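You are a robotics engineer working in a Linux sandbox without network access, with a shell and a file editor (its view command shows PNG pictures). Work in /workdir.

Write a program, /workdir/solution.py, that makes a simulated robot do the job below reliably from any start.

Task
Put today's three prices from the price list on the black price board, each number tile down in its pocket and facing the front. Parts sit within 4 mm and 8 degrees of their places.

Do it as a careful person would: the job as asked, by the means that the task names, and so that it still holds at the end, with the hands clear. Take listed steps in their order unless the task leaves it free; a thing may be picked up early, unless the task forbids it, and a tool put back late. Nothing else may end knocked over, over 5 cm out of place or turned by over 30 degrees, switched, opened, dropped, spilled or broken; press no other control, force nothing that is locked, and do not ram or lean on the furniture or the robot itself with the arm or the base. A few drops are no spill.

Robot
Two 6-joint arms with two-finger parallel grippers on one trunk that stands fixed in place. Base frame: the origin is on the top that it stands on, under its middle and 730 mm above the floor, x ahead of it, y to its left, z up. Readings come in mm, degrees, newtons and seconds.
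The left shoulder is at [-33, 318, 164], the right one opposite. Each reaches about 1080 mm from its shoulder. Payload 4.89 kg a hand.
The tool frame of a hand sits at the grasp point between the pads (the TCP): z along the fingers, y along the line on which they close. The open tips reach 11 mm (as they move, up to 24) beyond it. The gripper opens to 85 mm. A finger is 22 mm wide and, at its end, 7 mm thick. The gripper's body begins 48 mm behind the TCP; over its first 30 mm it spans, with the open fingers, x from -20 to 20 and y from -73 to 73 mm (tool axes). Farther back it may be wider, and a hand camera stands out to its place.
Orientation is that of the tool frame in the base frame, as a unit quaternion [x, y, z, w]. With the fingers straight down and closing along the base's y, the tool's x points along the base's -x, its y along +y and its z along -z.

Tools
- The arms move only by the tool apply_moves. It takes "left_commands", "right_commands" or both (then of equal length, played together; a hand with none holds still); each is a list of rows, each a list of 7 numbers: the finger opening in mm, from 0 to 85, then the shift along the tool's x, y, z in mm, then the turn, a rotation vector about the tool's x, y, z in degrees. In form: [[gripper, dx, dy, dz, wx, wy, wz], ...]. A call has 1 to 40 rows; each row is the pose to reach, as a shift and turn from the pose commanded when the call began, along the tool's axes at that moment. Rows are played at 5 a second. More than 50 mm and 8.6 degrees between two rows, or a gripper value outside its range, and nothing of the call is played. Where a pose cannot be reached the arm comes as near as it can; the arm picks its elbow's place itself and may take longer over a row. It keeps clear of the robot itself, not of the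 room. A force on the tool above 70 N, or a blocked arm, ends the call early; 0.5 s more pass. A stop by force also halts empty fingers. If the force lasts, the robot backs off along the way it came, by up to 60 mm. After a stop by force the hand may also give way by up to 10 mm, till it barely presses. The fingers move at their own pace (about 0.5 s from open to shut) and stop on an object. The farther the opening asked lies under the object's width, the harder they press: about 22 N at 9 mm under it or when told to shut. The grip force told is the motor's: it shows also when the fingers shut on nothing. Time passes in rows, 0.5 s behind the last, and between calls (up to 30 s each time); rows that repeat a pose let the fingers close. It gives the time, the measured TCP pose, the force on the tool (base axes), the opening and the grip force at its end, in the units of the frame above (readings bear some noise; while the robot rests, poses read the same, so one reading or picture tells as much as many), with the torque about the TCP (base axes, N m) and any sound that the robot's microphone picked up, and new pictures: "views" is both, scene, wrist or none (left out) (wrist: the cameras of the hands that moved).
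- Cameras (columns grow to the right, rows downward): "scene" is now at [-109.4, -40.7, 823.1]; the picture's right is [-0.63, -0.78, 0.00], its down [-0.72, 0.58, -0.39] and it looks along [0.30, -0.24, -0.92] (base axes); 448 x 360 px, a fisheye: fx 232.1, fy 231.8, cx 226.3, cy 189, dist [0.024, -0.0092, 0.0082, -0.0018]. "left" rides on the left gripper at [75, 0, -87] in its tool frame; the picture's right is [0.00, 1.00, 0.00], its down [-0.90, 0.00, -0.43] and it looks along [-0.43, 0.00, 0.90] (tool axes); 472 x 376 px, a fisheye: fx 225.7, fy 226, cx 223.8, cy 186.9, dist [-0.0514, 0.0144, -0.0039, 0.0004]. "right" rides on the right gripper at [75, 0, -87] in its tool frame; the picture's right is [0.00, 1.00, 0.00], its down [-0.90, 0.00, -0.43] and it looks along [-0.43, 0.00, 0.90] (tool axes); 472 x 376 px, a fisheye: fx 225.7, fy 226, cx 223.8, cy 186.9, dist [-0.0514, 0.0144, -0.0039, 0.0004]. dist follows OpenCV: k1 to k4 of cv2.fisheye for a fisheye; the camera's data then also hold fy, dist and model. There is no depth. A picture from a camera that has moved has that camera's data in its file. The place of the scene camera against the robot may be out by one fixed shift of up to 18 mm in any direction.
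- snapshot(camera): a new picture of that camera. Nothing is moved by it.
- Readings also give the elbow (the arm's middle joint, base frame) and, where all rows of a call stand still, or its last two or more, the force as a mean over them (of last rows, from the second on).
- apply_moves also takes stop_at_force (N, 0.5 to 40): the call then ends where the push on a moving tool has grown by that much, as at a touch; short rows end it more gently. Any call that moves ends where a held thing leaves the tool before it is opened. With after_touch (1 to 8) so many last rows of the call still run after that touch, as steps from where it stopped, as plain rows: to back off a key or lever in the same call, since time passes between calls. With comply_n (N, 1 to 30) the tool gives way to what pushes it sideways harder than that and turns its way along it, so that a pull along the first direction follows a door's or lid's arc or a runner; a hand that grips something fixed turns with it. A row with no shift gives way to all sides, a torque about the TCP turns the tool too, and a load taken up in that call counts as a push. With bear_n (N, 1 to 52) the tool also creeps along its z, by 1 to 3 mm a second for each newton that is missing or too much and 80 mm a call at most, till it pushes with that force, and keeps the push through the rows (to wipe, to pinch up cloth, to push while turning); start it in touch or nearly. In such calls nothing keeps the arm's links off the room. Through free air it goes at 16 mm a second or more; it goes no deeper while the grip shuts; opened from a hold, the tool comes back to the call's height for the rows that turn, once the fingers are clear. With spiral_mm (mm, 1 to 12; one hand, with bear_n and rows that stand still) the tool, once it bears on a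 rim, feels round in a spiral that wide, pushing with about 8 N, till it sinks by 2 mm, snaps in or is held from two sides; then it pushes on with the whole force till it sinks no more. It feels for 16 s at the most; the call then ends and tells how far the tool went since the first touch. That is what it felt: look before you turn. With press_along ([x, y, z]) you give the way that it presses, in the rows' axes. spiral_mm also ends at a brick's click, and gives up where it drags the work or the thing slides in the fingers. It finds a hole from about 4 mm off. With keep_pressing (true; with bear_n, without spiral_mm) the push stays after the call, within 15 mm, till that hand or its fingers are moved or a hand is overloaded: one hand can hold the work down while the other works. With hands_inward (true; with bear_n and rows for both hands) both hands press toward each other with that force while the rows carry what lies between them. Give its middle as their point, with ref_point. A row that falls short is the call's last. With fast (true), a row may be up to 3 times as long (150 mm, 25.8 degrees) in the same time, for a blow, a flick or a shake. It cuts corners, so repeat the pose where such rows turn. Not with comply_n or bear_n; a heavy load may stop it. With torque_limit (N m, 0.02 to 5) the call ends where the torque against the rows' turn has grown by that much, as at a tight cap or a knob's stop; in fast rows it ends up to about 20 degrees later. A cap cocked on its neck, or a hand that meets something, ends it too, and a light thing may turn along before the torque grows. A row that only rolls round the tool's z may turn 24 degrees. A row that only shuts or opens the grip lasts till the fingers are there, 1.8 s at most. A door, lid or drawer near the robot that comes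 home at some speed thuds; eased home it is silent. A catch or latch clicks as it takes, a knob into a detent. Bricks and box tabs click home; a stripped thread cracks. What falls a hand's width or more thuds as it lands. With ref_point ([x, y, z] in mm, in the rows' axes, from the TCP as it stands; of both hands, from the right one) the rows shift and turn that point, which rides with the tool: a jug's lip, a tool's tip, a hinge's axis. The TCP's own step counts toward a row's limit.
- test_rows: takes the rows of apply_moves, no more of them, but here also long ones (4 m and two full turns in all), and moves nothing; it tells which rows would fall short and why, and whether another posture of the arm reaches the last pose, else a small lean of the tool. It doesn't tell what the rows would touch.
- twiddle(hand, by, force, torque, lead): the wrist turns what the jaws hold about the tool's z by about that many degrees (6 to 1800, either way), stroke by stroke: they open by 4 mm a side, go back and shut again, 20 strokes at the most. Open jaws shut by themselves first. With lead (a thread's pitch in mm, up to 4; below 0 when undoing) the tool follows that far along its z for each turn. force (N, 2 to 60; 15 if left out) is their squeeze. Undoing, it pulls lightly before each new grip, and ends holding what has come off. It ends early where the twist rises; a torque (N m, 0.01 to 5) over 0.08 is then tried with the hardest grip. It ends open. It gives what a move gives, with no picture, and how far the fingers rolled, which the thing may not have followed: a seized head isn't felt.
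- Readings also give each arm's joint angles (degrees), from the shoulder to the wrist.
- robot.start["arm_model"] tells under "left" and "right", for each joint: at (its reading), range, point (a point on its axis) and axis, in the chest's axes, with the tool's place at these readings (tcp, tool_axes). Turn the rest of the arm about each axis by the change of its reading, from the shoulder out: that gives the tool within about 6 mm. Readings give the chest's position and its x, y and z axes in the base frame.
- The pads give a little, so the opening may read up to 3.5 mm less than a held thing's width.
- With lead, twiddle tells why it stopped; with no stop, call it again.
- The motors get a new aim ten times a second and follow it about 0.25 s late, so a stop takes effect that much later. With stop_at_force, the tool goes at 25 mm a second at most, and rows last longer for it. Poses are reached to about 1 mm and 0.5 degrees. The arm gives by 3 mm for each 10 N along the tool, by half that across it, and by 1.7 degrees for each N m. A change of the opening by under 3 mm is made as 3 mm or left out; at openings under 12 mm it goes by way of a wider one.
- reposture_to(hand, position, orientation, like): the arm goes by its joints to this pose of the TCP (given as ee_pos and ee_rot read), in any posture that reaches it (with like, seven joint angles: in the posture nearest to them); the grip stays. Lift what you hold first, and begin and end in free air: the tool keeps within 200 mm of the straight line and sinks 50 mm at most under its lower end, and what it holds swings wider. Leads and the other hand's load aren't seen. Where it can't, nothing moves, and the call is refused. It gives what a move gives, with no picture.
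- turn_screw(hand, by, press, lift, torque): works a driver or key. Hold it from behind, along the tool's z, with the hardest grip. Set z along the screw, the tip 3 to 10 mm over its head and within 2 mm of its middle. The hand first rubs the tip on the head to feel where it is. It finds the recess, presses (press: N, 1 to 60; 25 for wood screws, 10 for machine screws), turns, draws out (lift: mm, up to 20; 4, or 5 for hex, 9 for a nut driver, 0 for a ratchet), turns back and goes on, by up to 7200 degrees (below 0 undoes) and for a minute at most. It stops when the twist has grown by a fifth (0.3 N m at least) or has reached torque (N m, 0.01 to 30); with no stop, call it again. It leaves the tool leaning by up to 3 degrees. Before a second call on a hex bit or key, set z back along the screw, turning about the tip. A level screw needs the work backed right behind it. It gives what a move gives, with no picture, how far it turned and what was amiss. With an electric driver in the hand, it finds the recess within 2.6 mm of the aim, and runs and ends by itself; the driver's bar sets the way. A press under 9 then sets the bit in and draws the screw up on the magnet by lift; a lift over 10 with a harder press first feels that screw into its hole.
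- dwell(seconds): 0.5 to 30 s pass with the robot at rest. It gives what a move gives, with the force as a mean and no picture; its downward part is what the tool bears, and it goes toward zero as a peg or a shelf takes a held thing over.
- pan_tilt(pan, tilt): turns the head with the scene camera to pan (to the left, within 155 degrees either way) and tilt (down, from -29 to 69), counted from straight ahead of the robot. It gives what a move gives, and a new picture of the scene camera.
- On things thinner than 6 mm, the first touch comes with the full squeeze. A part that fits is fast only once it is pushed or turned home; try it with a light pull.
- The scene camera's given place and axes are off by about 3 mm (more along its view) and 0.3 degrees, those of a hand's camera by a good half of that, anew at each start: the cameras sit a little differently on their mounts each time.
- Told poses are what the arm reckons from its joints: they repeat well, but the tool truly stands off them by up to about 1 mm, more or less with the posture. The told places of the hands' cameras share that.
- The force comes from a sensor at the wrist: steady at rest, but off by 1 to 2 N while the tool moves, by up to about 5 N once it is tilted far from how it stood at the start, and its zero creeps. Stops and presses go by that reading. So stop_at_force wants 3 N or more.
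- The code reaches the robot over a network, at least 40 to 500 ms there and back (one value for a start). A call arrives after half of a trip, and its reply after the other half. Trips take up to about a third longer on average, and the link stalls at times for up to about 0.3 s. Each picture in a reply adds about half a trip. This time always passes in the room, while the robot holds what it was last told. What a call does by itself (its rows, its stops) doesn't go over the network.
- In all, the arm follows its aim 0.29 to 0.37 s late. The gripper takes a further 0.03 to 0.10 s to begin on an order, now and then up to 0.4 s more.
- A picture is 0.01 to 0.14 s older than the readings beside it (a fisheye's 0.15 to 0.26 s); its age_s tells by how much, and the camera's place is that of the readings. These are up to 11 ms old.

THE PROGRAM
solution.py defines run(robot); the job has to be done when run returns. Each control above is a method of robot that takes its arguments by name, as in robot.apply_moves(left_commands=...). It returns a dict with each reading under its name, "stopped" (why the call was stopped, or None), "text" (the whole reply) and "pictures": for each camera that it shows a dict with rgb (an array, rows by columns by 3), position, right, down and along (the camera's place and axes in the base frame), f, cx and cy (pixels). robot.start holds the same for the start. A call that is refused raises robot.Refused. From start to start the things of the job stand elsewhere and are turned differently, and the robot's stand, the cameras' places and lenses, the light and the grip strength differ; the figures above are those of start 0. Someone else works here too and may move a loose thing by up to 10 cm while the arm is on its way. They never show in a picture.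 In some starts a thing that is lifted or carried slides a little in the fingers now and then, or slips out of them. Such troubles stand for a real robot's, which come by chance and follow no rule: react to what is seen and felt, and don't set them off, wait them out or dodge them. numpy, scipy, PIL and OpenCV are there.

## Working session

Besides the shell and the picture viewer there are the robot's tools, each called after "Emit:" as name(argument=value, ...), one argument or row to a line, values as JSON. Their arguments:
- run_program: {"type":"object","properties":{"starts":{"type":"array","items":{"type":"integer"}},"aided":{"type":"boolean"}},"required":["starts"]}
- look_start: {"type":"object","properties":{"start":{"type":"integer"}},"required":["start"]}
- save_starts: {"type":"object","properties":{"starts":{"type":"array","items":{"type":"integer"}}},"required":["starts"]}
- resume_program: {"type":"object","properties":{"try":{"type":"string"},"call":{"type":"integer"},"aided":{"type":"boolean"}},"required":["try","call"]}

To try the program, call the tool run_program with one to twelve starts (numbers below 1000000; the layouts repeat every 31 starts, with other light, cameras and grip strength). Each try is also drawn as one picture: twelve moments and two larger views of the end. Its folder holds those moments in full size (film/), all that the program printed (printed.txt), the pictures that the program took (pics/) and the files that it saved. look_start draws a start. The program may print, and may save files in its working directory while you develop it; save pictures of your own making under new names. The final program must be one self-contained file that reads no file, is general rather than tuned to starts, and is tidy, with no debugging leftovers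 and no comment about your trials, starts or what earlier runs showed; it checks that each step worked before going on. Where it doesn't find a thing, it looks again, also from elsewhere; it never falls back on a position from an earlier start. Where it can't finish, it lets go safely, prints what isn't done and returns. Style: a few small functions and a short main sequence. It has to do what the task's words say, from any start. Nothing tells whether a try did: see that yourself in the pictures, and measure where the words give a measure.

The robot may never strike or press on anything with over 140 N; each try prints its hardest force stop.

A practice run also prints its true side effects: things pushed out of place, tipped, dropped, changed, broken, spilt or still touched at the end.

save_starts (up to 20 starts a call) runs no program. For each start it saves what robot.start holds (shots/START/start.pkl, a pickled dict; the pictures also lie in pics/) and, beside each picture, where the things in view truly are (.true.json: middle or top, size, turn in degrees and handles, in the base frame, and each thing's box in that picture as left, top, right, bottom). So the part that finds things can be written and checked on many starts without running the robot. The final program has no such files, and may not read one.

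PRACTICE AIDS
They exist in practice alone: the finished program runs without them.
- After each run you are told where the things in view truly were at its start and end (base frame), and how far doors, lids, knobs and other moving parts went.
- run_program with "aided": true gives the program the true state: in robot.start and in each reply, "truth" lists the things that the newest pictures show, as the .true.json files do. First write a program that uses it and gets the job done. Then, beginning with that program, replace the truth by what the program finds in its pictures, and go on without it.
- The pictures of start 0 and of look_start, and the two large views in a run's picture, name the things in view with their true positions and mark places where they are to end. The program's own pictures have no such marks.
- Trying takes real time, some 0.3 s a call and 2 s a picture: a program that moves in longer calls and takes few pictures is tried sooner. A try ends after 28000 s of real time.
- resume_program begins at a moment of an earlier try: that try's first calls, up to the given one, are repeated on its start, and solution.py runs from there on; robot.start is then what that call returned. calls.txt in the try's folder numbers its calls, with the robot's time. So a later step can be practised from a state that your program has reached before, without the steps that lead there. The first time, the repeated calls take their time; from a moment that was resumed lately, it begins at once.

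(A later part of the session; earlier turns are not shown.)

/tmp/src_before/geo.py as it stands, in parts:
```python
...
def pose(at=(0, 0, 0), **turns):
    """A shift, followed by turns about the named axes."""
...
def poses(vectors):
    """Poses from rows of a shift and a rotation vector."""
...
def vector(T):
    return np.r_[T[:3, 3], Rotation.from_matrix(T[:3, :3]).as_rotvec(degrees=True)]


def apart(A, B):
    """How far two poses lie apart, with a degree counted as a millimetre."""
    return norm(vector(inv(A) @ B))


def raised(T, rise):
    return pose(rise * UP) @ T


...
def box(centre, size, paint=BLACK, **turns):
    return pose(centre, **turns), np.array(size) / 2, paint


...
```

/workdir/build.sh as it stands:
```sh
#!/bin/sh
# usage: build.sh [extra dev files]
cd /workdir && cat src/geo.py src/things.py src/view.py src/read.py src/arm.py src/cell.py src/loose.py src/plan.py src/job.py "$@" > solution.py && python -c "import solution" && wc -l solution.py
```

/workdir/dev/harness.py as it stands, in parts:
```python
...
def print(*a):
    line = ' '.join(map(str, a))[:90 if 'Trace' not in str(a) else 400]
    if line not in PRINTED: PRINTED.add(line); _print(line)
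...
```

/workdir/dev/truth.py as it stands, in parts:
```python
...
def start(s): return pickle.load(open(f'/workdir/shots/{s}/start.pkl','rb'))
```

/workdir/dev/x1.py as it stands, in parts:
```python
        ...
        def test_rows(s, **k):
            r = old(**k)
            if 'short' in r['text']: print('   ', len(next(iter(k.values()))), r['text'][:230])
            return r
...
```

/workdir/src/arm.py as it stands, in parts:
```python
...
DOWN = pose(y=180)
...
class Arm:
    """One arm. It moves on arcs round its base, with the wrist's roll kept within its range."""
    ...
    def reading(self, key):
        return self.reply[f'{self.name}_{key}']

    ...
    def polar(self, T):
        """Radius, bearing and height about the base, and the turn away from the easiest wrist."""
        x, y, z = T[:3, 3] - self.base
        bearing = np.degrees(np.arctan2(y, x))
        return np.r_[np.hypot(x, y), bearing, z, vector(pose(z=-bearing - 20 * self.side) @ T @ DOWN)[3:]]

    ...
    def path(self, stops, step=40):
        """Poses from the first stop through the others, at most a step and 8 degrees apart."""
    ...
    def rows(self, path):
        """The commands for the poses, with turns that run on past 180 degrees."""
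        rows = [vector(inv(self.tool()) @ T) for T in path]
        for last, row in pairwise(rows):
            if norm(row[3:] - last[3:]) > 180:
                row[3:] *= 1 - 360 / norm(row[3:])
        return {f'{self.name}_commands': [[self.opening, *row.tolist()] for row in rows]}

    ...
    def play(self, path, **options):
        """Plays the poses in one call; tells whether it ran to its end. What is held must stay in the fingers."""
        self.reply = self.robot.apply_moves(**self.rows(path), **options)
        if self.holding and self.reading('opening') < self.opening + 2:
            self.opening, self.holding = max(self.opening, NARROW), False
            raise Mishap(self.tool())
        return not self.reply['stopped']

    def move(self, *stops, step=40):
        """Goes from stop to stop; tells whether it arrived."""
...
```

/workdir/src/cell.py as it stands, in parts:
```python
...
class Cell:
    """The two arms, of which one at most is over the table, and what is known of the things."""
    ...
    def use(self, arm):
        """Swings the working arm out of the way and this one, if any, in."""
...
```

```bash
cd /workdir && cat > dev/x30.py <<'E'


def run(robot):
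    import pickle
    s0 = robot.start
    def tiles(r):
        t = r.get('truth', []); t = t['things'] if isinstance(t, dict) else t
        print([(x['name'][7:-5], x['centre'], x['yaw'], x['tilt']) for x in t if x['name'].endswith('tile') and x['centre'][2] > 60 and x['centre'][1] < -340])
    def tool(r, n):
        T = pose(r[n + '_ee_pos']); T[:3, :3] = Rotation.from_quat(r[n + '_ee_rot']).as_matrix(); return T
    def mk(n, r):
        a = Arm.__new__(Arm); a.robot, a.name, a.reply = robot, n, r; a.opening, a.holding = 18, False
        a.base = np.array([60., 420 if n == 'left' else -420, 0]); a.side = np.sign(a.base[1]); a.mount = np.array([75, 0, -87.]); return a
    r = robot.dwell(seconds=.5)
    L, R = mk('left', r), mk('right', r)
    print(r['right_joint angles'], r['right_ee_pos'], r['left_ee_pos'])
    aimed = pose((470, -190, 230), z=np.degrees(np.arctan2(-200, -240)))
    opts = [aimed @ pose(y=-50, z=t) @ DOWN @ pose(-L.mount) for t in (0, 180)]
    print([vector(T).round() for T in opts], [L.polar(T).round() for T in opts])
    T = opts[0]
    print(L.move(raised(T, 150), T), L.reply['stopped'])
    r = robot.snapshot(camera='left'); tiles(r)
    goal = poses([[397.6, -432.5, 132.8, -127.3, 127.3, 0]])[0]
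    for P in R.path([R.tool(), goal], 8)[:14]:
        ok = R.play([P] * 3)
        print(ok, R.reading('joint angles'), R.reading('ee_pos'), R.reading('elbow'), R.reply['stopped'])
        if not ok: break
    r = robot.snapshot(camera='left'); tiles(r)
    r = robot.pan_tilt(pan=-50, tilt=66); tiles(r)
E
./build.sh dev/x30.py
```

```text
1282 solution.py
```

Emit:
resume_program(
  try="024_start272",
  call=1072,
  aided=true,
)

```text
start 272: the program ran to its end; ended at 1442 s after 10 calls; force stops 0; side effects: pb tile a2 is still touched; picture: runs/025_start272/film.png
truly, at the start (base frame, mm): number two tile middle [254.0, 17.0, 32.0], turned -62.0 degrees; number four tile middle [205.0, -8.0, 32.0], turned -62.0 degrees; number five tile middle [358.0, -523.0, 32.0], turned -88.0 degrees; number zero tile middle [282.0, 82.0, 32.0], turned -62.0 degrees; number one tile middle [233.0, 57.0, 32.0], turned -62.0 degrees; number nine tile middle [248.0, -527.0, 32.0], turned -88.0 degrees; number zero tile middle [303.0, 43.0, 32.0], turned -62.0 degrees; number zero tile middle [324.0, 3.0, 32.0], turned -62.0 degrees; number eight tile middle [307.0, -615.0, 32.0], turned -88.0 degrees; number seven tile middle [305.0, -570.0, 32.0], turned -88.0 degrees; number five tile middle [360.0, -568.0, 32.0], turned -88.0 degrees; number three tile middle [275.0, -23.0, 32.0], turned -62.0 degrees; price list middle [524.0, -208.0, 133.0], turned -93.0 degrees; tile holder middle [254.0, 17.0, 9.0], turned -62.0 degrees; number three tile middle [184.0, 31.0, 32.0], turned -62.0 degrees; number six tile middle [362.0, -613.0, 32.0], turned -88.0 degrees
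truly, at the end (base frame, mm): number four tile middle [287.0, -318.0, 105.0], turned -90.0 degrees; number five tile middle [287.0, -358.0, 105.0], turned -90.0 degrees; number zero tile middle [256.0, -508.0, 3.0], turned -47.0 degrees; number one tile middle [237.0, -278.0, 69.0], turned -90.0 degrees; number nine tile middle [237.0, -318.0, 69.0], turned -90.0 degrees; number zero tile middle [239.0, -397.0, 70.0], turned -90.0 degrees; number eight tile middle [187.0, -318.0, 33.0], turned -90.0 degrees; number seven tile middle [187.0, -358.0, 33.0], turned -90.0 degrees; number five tile middle [187.0, -398.0, 33.0], turned -90.0 degrees; number six tile middle [342.0, -551.0, 32.0], turned -50.0 degrees; tile holder middle [374.0, -584.0, 9.0], turned -50.0 degrees; price list middle [524.0, -208.0, 133.0], turned -93.0 degrees; number six tile middle [442.0, -585.0, 32.0], turned -50.0 degrees; number three tile middle [274.0, -23.0, 32.0], turned -62.0 degrees; tile holder middle [253.0, 16.0, 9.0], turned -62.0 degrees; number three tile middle [183.0, 31.0, 32.0], turned -62.0 degrees
[-78.4, -23.0, 0.0, 140.5, 117.6, 90.0, -48.5] [247.8, -669.5, 132.9] [432.7, 353.5, 450.1]
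[array([ 382., -264.,  232.,  141.,   51.,  -66.]), array([ 456., -202.,  117.,   45., -124.,   21.])] [array([755., -65., 232., -41., -38., -89.]), array([737., -58., 117., -34.,  42.,  72.])]
True None
[('five', [287.0, -358.0, 105.0], -90.0, 0), ('zero', [237.0, -358.0, 69.0], -90.0, 0), ('zero', [239.0, -399.0, 69.0], -90.0, 8)]
True [-77.0, -23.0, 0.0, 140.4, 117.7, 90.0, -50.3] [254.0, -665.6, 133.2] [29.0, -257.0, 555.1] None
True [-75.8, -22.7, 0.0, 140.3, 117.6, 89.9, -52.1] [259.9, -661.7, 132.6] [27.0, -259.1, 555.9] None
False [-75.5, -22.8, 0.0, 140.3, 117.6, 89.9, -52.4] [261.1, -660.9, 133.4] [25.9, -259.0, 556.0] stopped in row 2 (right hand): the arm was blocked (upper arm on something outside); the commanded pose is now the measured one
[('five', [287.0, -358.0, 105.0], -90.0, 0), ('zero', [238.0, -358.0, 69.0], -90.0, 5), ('zero', [239.0, -397.0, 70.0], -89.0, 8)]
[('five', [287.0, -358.0, 105.0], -90.0, 0)]
```

```bash
cd /workdir && ls runs/025_start272/pics | tail -8; python - <<'E'
import cv2,glob,numpy as np
fs=sorted(glob.glob('runs/025_start272/pics/*.png'))[-3:]
ims=[cv2.imread(f) for f in fs]
ims=[cv2.resize(i,(708,564),interpolation=cv2.INTER_CUBIC) for i in ims]
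cv2.imwrite('view/x.png',np.hstack(ims[1:]))
E
```

```text
1139_left.json
1139_left.png
1143_left.json
1143_left.png
1144_scene.json
1144_scene.png
```

View /workdir/view/x.png

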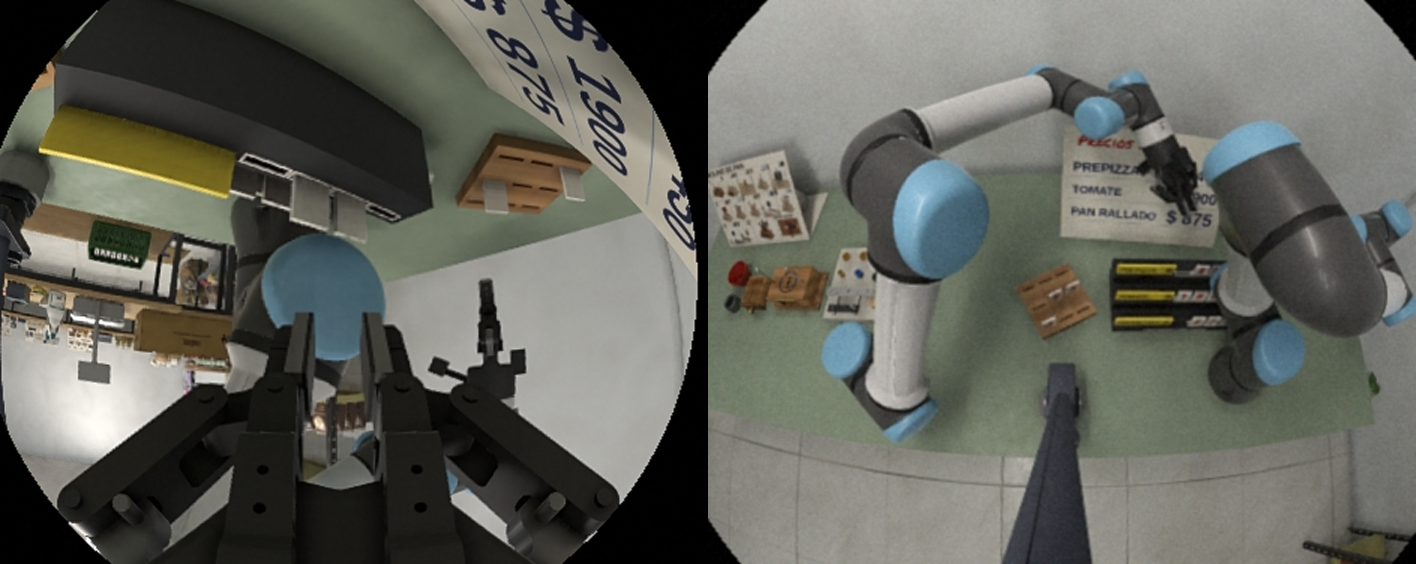

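```bash
cd /workdir && grep -h survey runs/0[12][0-9]_*/notes.txt | sed 's/.*survey//' | python -c "
import sys,ast,numpy as np
L=[]
for l in sys.stdin:
    v=ast.literal_eval(l.strip())
    b=np.array(v[0])
    if not any(abs(b-x).max()<12 for x in L): L.append(b)
print(sorted([tuple(int(a) for a in b) for b in L],key=lambda b:b[1]))
"
cat > dev/x31.py <<'E'


def run(robot):
    cell = Cell(robot)
    for cell.arm in cell.arms:
        cell.walls = [box((900, 0, 500), (10, 10, 10))]
        cell.use(None)
    L = cell.arms[0]
    for y in (-340, -360, -380, -398):
        T = pose((286, y, 200), z=-90) @ DOWN
        if y == -340: L.move(raised(T, 150))
        for z in (200, 165, 200, 260):
            T[2, 3] = z
            path = L.path([L.tool(), T], 15)
            test = robot.test_rows(**L.rows(path))['text']
            L.play(path + path[-1:] * 2)
            print(y, z, round(L.polar(T)[0]), (L.tool() - T)[:3, 3].round(1), L.reading('joint angles'), 'short' in test, L.reply['text'].split('\n')[0][:110] if apart(L.tool(), T) > 2 else '')
    print(L.reply['text'][:600])
E
./build.sh dev/x31.py
```

```text
[(205, -404, 4), (188, -394, 0), (203, -388, 3), (253, -356, 1), (219, -355, 0), (238, -350, 1), (220, -342, 0), (253, -338, 3), (175, -296, 0), (227, -296, 0), (254, -293, 1), (231, -279, 0), (261, -261, 3), (140, -253, 0), (237, -248, 1), (252, -248, 1), (225, -238, 0), (138, -237, 0), (241, -234, 3), (93, -206, 0), (104, -190, 2), (85, -180, 0), (258, -152, 3)]
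1271 solution.py
```

Emit:
run_program(
  starts=[24],
  aided=true,
)

```text
start 24: the program ran to its end; ended at 56 s after 41 calls; force stops 0; side effects: none; picture: runs/026_start24/film.png
truly, at the start (base frame, mm): number two tile middle [254.0, 17.0, 32.0], turned -62.0 degrees; number four tile middle [205.0, -8.0, 32.0], turned -62.0 degrees; number five tile middle [358.0, -523.0, 32.0], turned -88.0 degrees; number zero tile middle [282.0, 82.0, 32.0], turned -62.0 degrees; number one tile middle [233.0, 57.0, 32.0], turned -62.0 degrees; number nine tile middle [248.0, -527.0, 32.0], turned -88.0 degrees; number zero tile middle [303.0, 43.0, 32.0], turned -62.0 degrees; number zero tile middle [324.0, 3.0, 32.0], turned -62.0 degrees; number eight tile middle [307.0, -615.0, 32.0], turned -88.0 degrees; number seven tile middle [305.0, -570.0, 32.0], turned -88.0 degrees; number five tile middle [360.0, -568.0, 32.0], turned -88.0 degrees; price list middle [524.0, -208.0, 133.0], turned -93.0 degrees; number three tile middle [275.0, -23.0, 32.0], turned -62.0 degrees; tile holder middle [254.0, 17.0, 9.0], turned -62.0 degrees
truly, at the end (base frame, mm): number two tile middle [254.0, 17.0, 32.0], turned -62.0 degrees; number four tile middle [205.0, -8.0, 32.0], turned -62.0 degrees; number five tile middle [358.0, -523.0, 32.0], turned -88.0 degrees; number zero tile middle [282.0, 82.0, 32.0], turned -62.0 degrees; number one tile middle [233.0, 57.0, 32.0], turned -62.0 degrees; number nine tile middle [248.0, -527.0, 32.0], turned -88.0 degrees; number zero tile middle [303.0, 43.0, 32.0], turned -62.0 degrees; number zero tile middle [324.0, 3.0, 32.0], turned -62.0 degrees; number eight tile middle [307.0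, -615.0, 32.0], turned -88.0 degrees; number seven tile middle [305.0, -570.0, 32.0], turned -88.0 degrees; number five tile middle [360.0, -568.0, 32.0], turned -88.0 degrees; number six tile middle [303.0, -525.0, 32.0], turned -88.0 degrees; tile holder middle [305.0, -570.0, 9.0], turned -88.0 degrees; number six tile middle [362.0, -613.0, 32.0], turned -88.0 degrees; price list middle [524.0, -208.0, 133.0], turned -93.0 degrees; number three tile middle [275.0, -23.0, 32.0], turned -62.0 degrees
-340 200 793 [-0.3  0.   0.1] [63.8, 43.1, 0.0, 51.5, 94.7, 90.1, -26.6] False 
-340 165 793 [0.2 0.  0.5] [63.6, 44.0, 0.0, 55.0, 98.7, 89.7, -26.2] False 
-340 200 793 [ 0.   0.2 -0.4] [63.7, 43.1, 0.0, 51.8, 95.0, 90.1, -26.1] False 
-340 260 793 [ 0.   0.2 -0.1] [63.7, 43.0, 0.0, 43.1, 86.2, 90.1, -26.1] False 
-360 200 812 [-0.1 -0.6 -0.2] [64.3, 47.0, 0.0, 44.7, 91.4, 89.8, -26.1] False 
-360 165 812 [0.3 0.2 0.6] [64.4, 47.1, 0.0, 49.6, 96.8, 90.1, -25.5] False 
-360 200 812 [-0.5  0.5 -0.3] [64.4, 46.5, 0.0, 45.7, 92.2, 90.1, -25.5] False 
-360 260 812 [ 0.3  0.4 -0.1] [64.1, 46.9, 0.0, 36.2, 83.2, 89.4, -25.7] False 
-380 200 831 [ 0.  -0.3  0.1] [65.0, 50.6, 0.0, 38.1, 88.8, 90.1, -25.4] False 
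-380 165 831 [0.2 0.4 0.3] [65.0, 50.8, 0.0, 42.9, 93.6, 90.1, -24.9] False 
-380 200 831 [ 0.   0.1 -0.5] [65.0, 50.7, 0.0, 38.1, 88.7, 90.1, -24.9] False 
-380 260 831 [-0.2  0.1  0.4] [65.0, 52.3, 0.0, 26.1, 78.5, 90.1, -25.4] False 
-398 200 849 [ 0.1 -0.4 -0.5] [65.4, 54.8, 0.0, 30.5, 85.4, 89.8, -24.5] False 
-398 165 849 [-0.2  0.5  0.4] [65.4, 54.4, 0.0, 36.2, 90.5, 89.8, -24.5] False 
-398 200 849 [-0.2 -0.7  0. ] [65.5, 55.1, 0.0, 29.8, 84.8, 89.8, -24.4] False 
-398 260 849 [-0.3  0.3 -0.2] [65.5, 59.6, 0.0, 12.1, 71.5, 90.2, -24.4] False 
t: 55.9
left_ee_pos: [285.7, -397.7, 259.8]
left_ee_rot: [0.706, 0.708, 0.002, -0.001]
left_wrist_force: [-1.2, -0.1, 0.8]
left_mean force: [-0.68, 0.67, 0.83]
left_moment: [0.02, -0.18, -0.02]
left_opening: 18.1
left_grasp_force: 0.2
left_joint angles: [65.5, 59.6, 0.0, 12.1, 71.5, 90.2, -24.4]
left_elbow: [204.9, 83.0, 379.1]
right_ee_pos: [-188.1, -315.0, 599.7]
right_ee_rot: [0.93, -0.367, -0.002, -0.001]
right_wrist_force: [0.6, 0.3, 0.0]
right_mean force: [0.53, 0.15, 0.04]
right_moment: [-0.05, 0.09, -0.01]
right_opening: 18.1
right_grasp_force: 0.1
right_joint angles: [127.3, -19.7, 0.
```

```bash
cd /workdir && cat > dev/x32.py <<'E'


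def run(robot):
    def mk(n, r):
        a = Arm.__new__(Arm); a.robot, a.name, a.reply = robot, n, r; a.opening, a.holding = 0, False
        a.base = np.array([60., 420 if n == 'left' else -420, 0]); a.side = np.sign(a.base[1]); return a
    r = robot.start
    L = mk('left', r)
    print(r['text'][:420])
    T = poses([[286.1, -398.5, 159.0, 127.6, 127.0, -0.0]])[0]
    for z in (199, 180, 159, 159):
        T[2, 3] = z
        path = L.path([L.tool(), T], 15)
        L.play(path + path[-1:] * 2)
        print(z, (L.tool() - T)[:3, 3].round(1), L.reading('joint angles'), L.reading('wrist_force'), L.reply['text'].split('\n')[0][:200])
    robot.pan_tilt(pan=-30, tilt=60)
    robot.snapshot(camera='left')
E
./build.sh dev/x32.py
```

```text
1270 solution.py
```

Emit:
resume_program(
  try="024_start272",
  call=943,
  aided=true,
)

```text
start 272: the program ran to its end; ended at 1319 s after 6 calls; force stops 0; side effects: pb tile a0 is still touched; picture: runs/027_start272/film.png
truly, at the start (base frame, mm): number two tile middle [254.0, 17.0, 32.0], turned -62.0 degrees; number four tile middle [205.0, -8.0, 32.0], turned -62.0 degrees; number five tile middle [358.0, -523.0, 32.0], turned -88.0 degrees; number zero tile middle [282.0, 82.0, 32.0], turned -62.0 degrees; number one tile middle [233.0, 57.0, 32.0], turned -62.0 degrees; number nine tile middle [248.0, -527.0, 32.0], turned -88.0 degrees; number zero tile middle [303.0, 43.0, 32.0], turned -62.0 degrees; number zero tile middle [324.0, 3.0, 32.0], turned -62.0 degrees; number eight tile middle [307.0, -615.0, 32.0], turned -88.0 degrees; number seven tile middle [305.0, -570.0, 32.0], turned -88.0 degrees; number five tile middle [360.0, -568.0, 32.0], turned -88.0 degrees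; number three tile middle [275.0, -23.0, 32.0], turned -62.0 degrees; price list middle [524.0, -208.0, 133.0], turned -93.0 degrees; tile holder middle [254.0, 17.0, 9.0], turned -62.0 degrees; number three tile middle [184.0, 31.0, 32.0], turned -62.0 degrees; number six tile middle [362.0, -613.0, 32.0], turned -88.0 degrees
truly, at the end (base frame, mm): number two tile middle [253.0, 17.0, 32.0], turned -62.0 degrees; number four tile middle [287.0, -317.0, 105.0], turned -90.0 degrees; number five tile middle [288.0, -354.0, 108.0], turned -90.0 degrees; number zero tile middle [286.0, -373.0, 149.0], turned 90.0 degrees; number one tile middle [237.0, -278.0, 69.0], turned -90.0 degrees; number nine tile middle [237.0, -318.0, 69.0], turned -90.0 degrees; number zero tile middle [237.0, -358.0, 69.0], turned -89.0 degrees; number zero tile middle [237.0, -398.0, 69.0], turned -90.0 degrees; number eight tile middle [187.0, -318.0, 33.0], turned -90.0 degrees; number seven tile middle [187.0, -358.0, 33.0], turned -90.0 degrees; number five tile middle [187.0, -398.0, 33.0], turned -90.0 degrees; number six tile middle [342.0, -551.0, 32.0], turned -50.0 degrees; tile holder middle [374.0, -584.0, 9.0], turned -50.0 degrees; price list middle [524.0, -208.0, 133.0], turned -93.0 degrees; number three tile middle [274.0, -23.0, 32.0], turned -62.0 degrees; tile holder middle [253.0, 16.0, 9.0], turned -62.0 degrees
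t: 1310.7
left_ee_pos: [286.7, -398.7, 198.9]
left_ee_rot: [0.706, 0.708, 0.002, 0.0]
left_wrist_force: [-0.7, 1.5, -0.5]
left_mean force: [-1.0, 1.11, 0.04]
left_moment: [-0.21, -0.07, -0.03]
left_opening: 5.3
left_grasp_force: 25.4
left_joint angles: [65.5, 55.1, 0.0, 29.9, 84.9, 90.3, -24.4]
left_elbow: [198.0, 100.1, 407.0]
right_ee_pos: [-188.6, -314.8, 600.5]
right_ee_rot: [0.93, -0.368, -0.003, 0.0]
right_wris
199 [-0.2  0.1 -0.1] [65.5, 54.5, 0.0, 31.3, 86.1, 90.1, -25.0] [-0.6, 1.1, -0.4] t: 1312.2
180 [-0.2 -1.1  7.3] [65.5, 55.1, 0.0, 31.6, 86.6, 89.9, -25.1] [-0.4, -3.2, 9.1] t: 1313.8
159 [-0.2 -1.3  1.4] [65.6, 54.8, 0.0, 36.3, 91.3, 90.1, -24.5] [-1.0, -8.0, 12.3] t: 1315.5
159 [ 0.6  0.5 -3.4] [65.5, 54.6, 0.0, 37.1, 91.8, 90.1, -24.6] [-0.7, -5.8, 8.4] t: 1317.0
```

```bash
cd /workdir && cat > dev/x32.py <<'E'


def run(robot):
    r = robot.snapshot(camera='left')
    t = r.get('truth', []); t = t['things'] if isinstance(t, dict) else t
    print([(x['name'], x['centre'], x['yaw'], x['tilt']) for x in t if x['centre'][2] > 90], robot.start['left_ee_pos'])
E
./build.sh dev/x32.py
```

```text
1259 solution.py
```

Emit:
resume_program(
  try="024_start272",
  call=943,
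  aided=true,
)

```text
start 272: the program ran to its end; ended at 1311 s after 1 calls; force stops 0; side effects: pb tile a0 is still touched; picture: runs/028_start272/film.png
truly, at the start (base frame, mm): number two tile middle [254.0, 17.0, 32.0], turned -62.0 degrees; number four tile middle [205.0, -8.0, 32.0], turned -62.0 degrees; number five tile middle [358.0, -523.0, 32.0], turned -88.0 degrees; number zero tile middle [282.0, 82.0, 32.0], turned -62.0 degrees; number one tile middle [233.0, 57.0, 32.0], turned -62.0 degrees; number nine tile middle [248.0, -527.0, 32.0], turned -88.0 degrees; number zero tile middle [303.0, 43.0, 32.0], turned -62.0 degrees; number zero tile middle [324.0, 3.0, 32.0], turned -62.0 degrees; number eight tile middle [307.0, -615.0, 32.0], turned -88.0 degrees; number seven tile middle [305.0, -570.0, 32.0], turned -88.0 degrees; number five tile middle [360.0, -568.0, 32.0], turned -88.0 degrees; number three tile middle [275.0, -23.0, 32.0], turned -62.0 degrees; price list middle [524.0, -208.0, 133.0], turned -93.0 degrees; tile holder middle [254.0, 17.0, 9.0], turned -62.0 degrees; number three tile middle [184.0, 31.0, 32.0], turned -62.0 degrees; number six tile middle [362.0, -613.0, 32.0], turned -88.0 degrees
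truly, at the end (base frame, mm): number two tile middle [253.0, 17.0, 32.0], turned -62.0 degrees; number four tile middle [287.0, -318.0, 105.0], turned -90.0 degrees; number five tile middle [287.0, -358.0, 105.0], turned -90.0 degrees; number zero tile middle [287.0, -377.0, 158.0], turned -89.0 degrees; number one tile middle [237.0, -278.0, 69.0], turned -90.0 degrees; number nine tile middle [237.0, -318.0, 69.0], turned -90.0 degrees; number zero tile middle [237.0, -358.0, 69.0], turned -89.0 degrees; number zero tile middle [237.0, -398.0, 69.0], turned -90.0 degrees; number eight tile middle [187.0, -318.0, 33.0], turned -90.0 degrees; number seven tile middle [187.0, -358.0, 33.0], turned -90.0 degrees; number five tile middle [187.0, -398.0, 33.0], turned -90.0 degrees; number six tile middle [342.0, -551.0, 32.0], turned -50.0 degrees; tile holder middle [374.0, -584.0, 9.0], turned -50.0 degrees; number six tile middle [442.0, -585.0, 32.0], turned -50.0 degrees; price list middle [524.0, -208.0, 133.0], turned -93.0 degrees; number three tile middle [274.0, -23.0, 32.0], turned -62.0 degrees
[('number four tile', [287.0, -318.0, 105.0], -90.0, 0), ('number five tile', [287.0, -358.0, 105.0], -90.0, 0), ('number zero tile', [287.0, -377.0, 158.0], -89.0, 52), ('price list', [524.0, -208.0, 133.0], -93.0, 0)] [286.7, -398.7, 198.9]
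```

```bash
cd /workdir && python - <<'E'
import cv2,glob,numpy as np
f=sorted(glob.glob('runs/028_start272/pics/*left.png'),key=lambda f:int(f.split('/')[-1].split('_')[0]))[-1]
print(f)
i=cv2.imread(f)
cv2.imwrite('view/x.png',cv2.resize(i[120:376,110:340],None,fx=3,fy=3,interpolation=cv2.INTER_CUBIC))
E
```

```text
runs/028_start272/pics/1005_left.png
```

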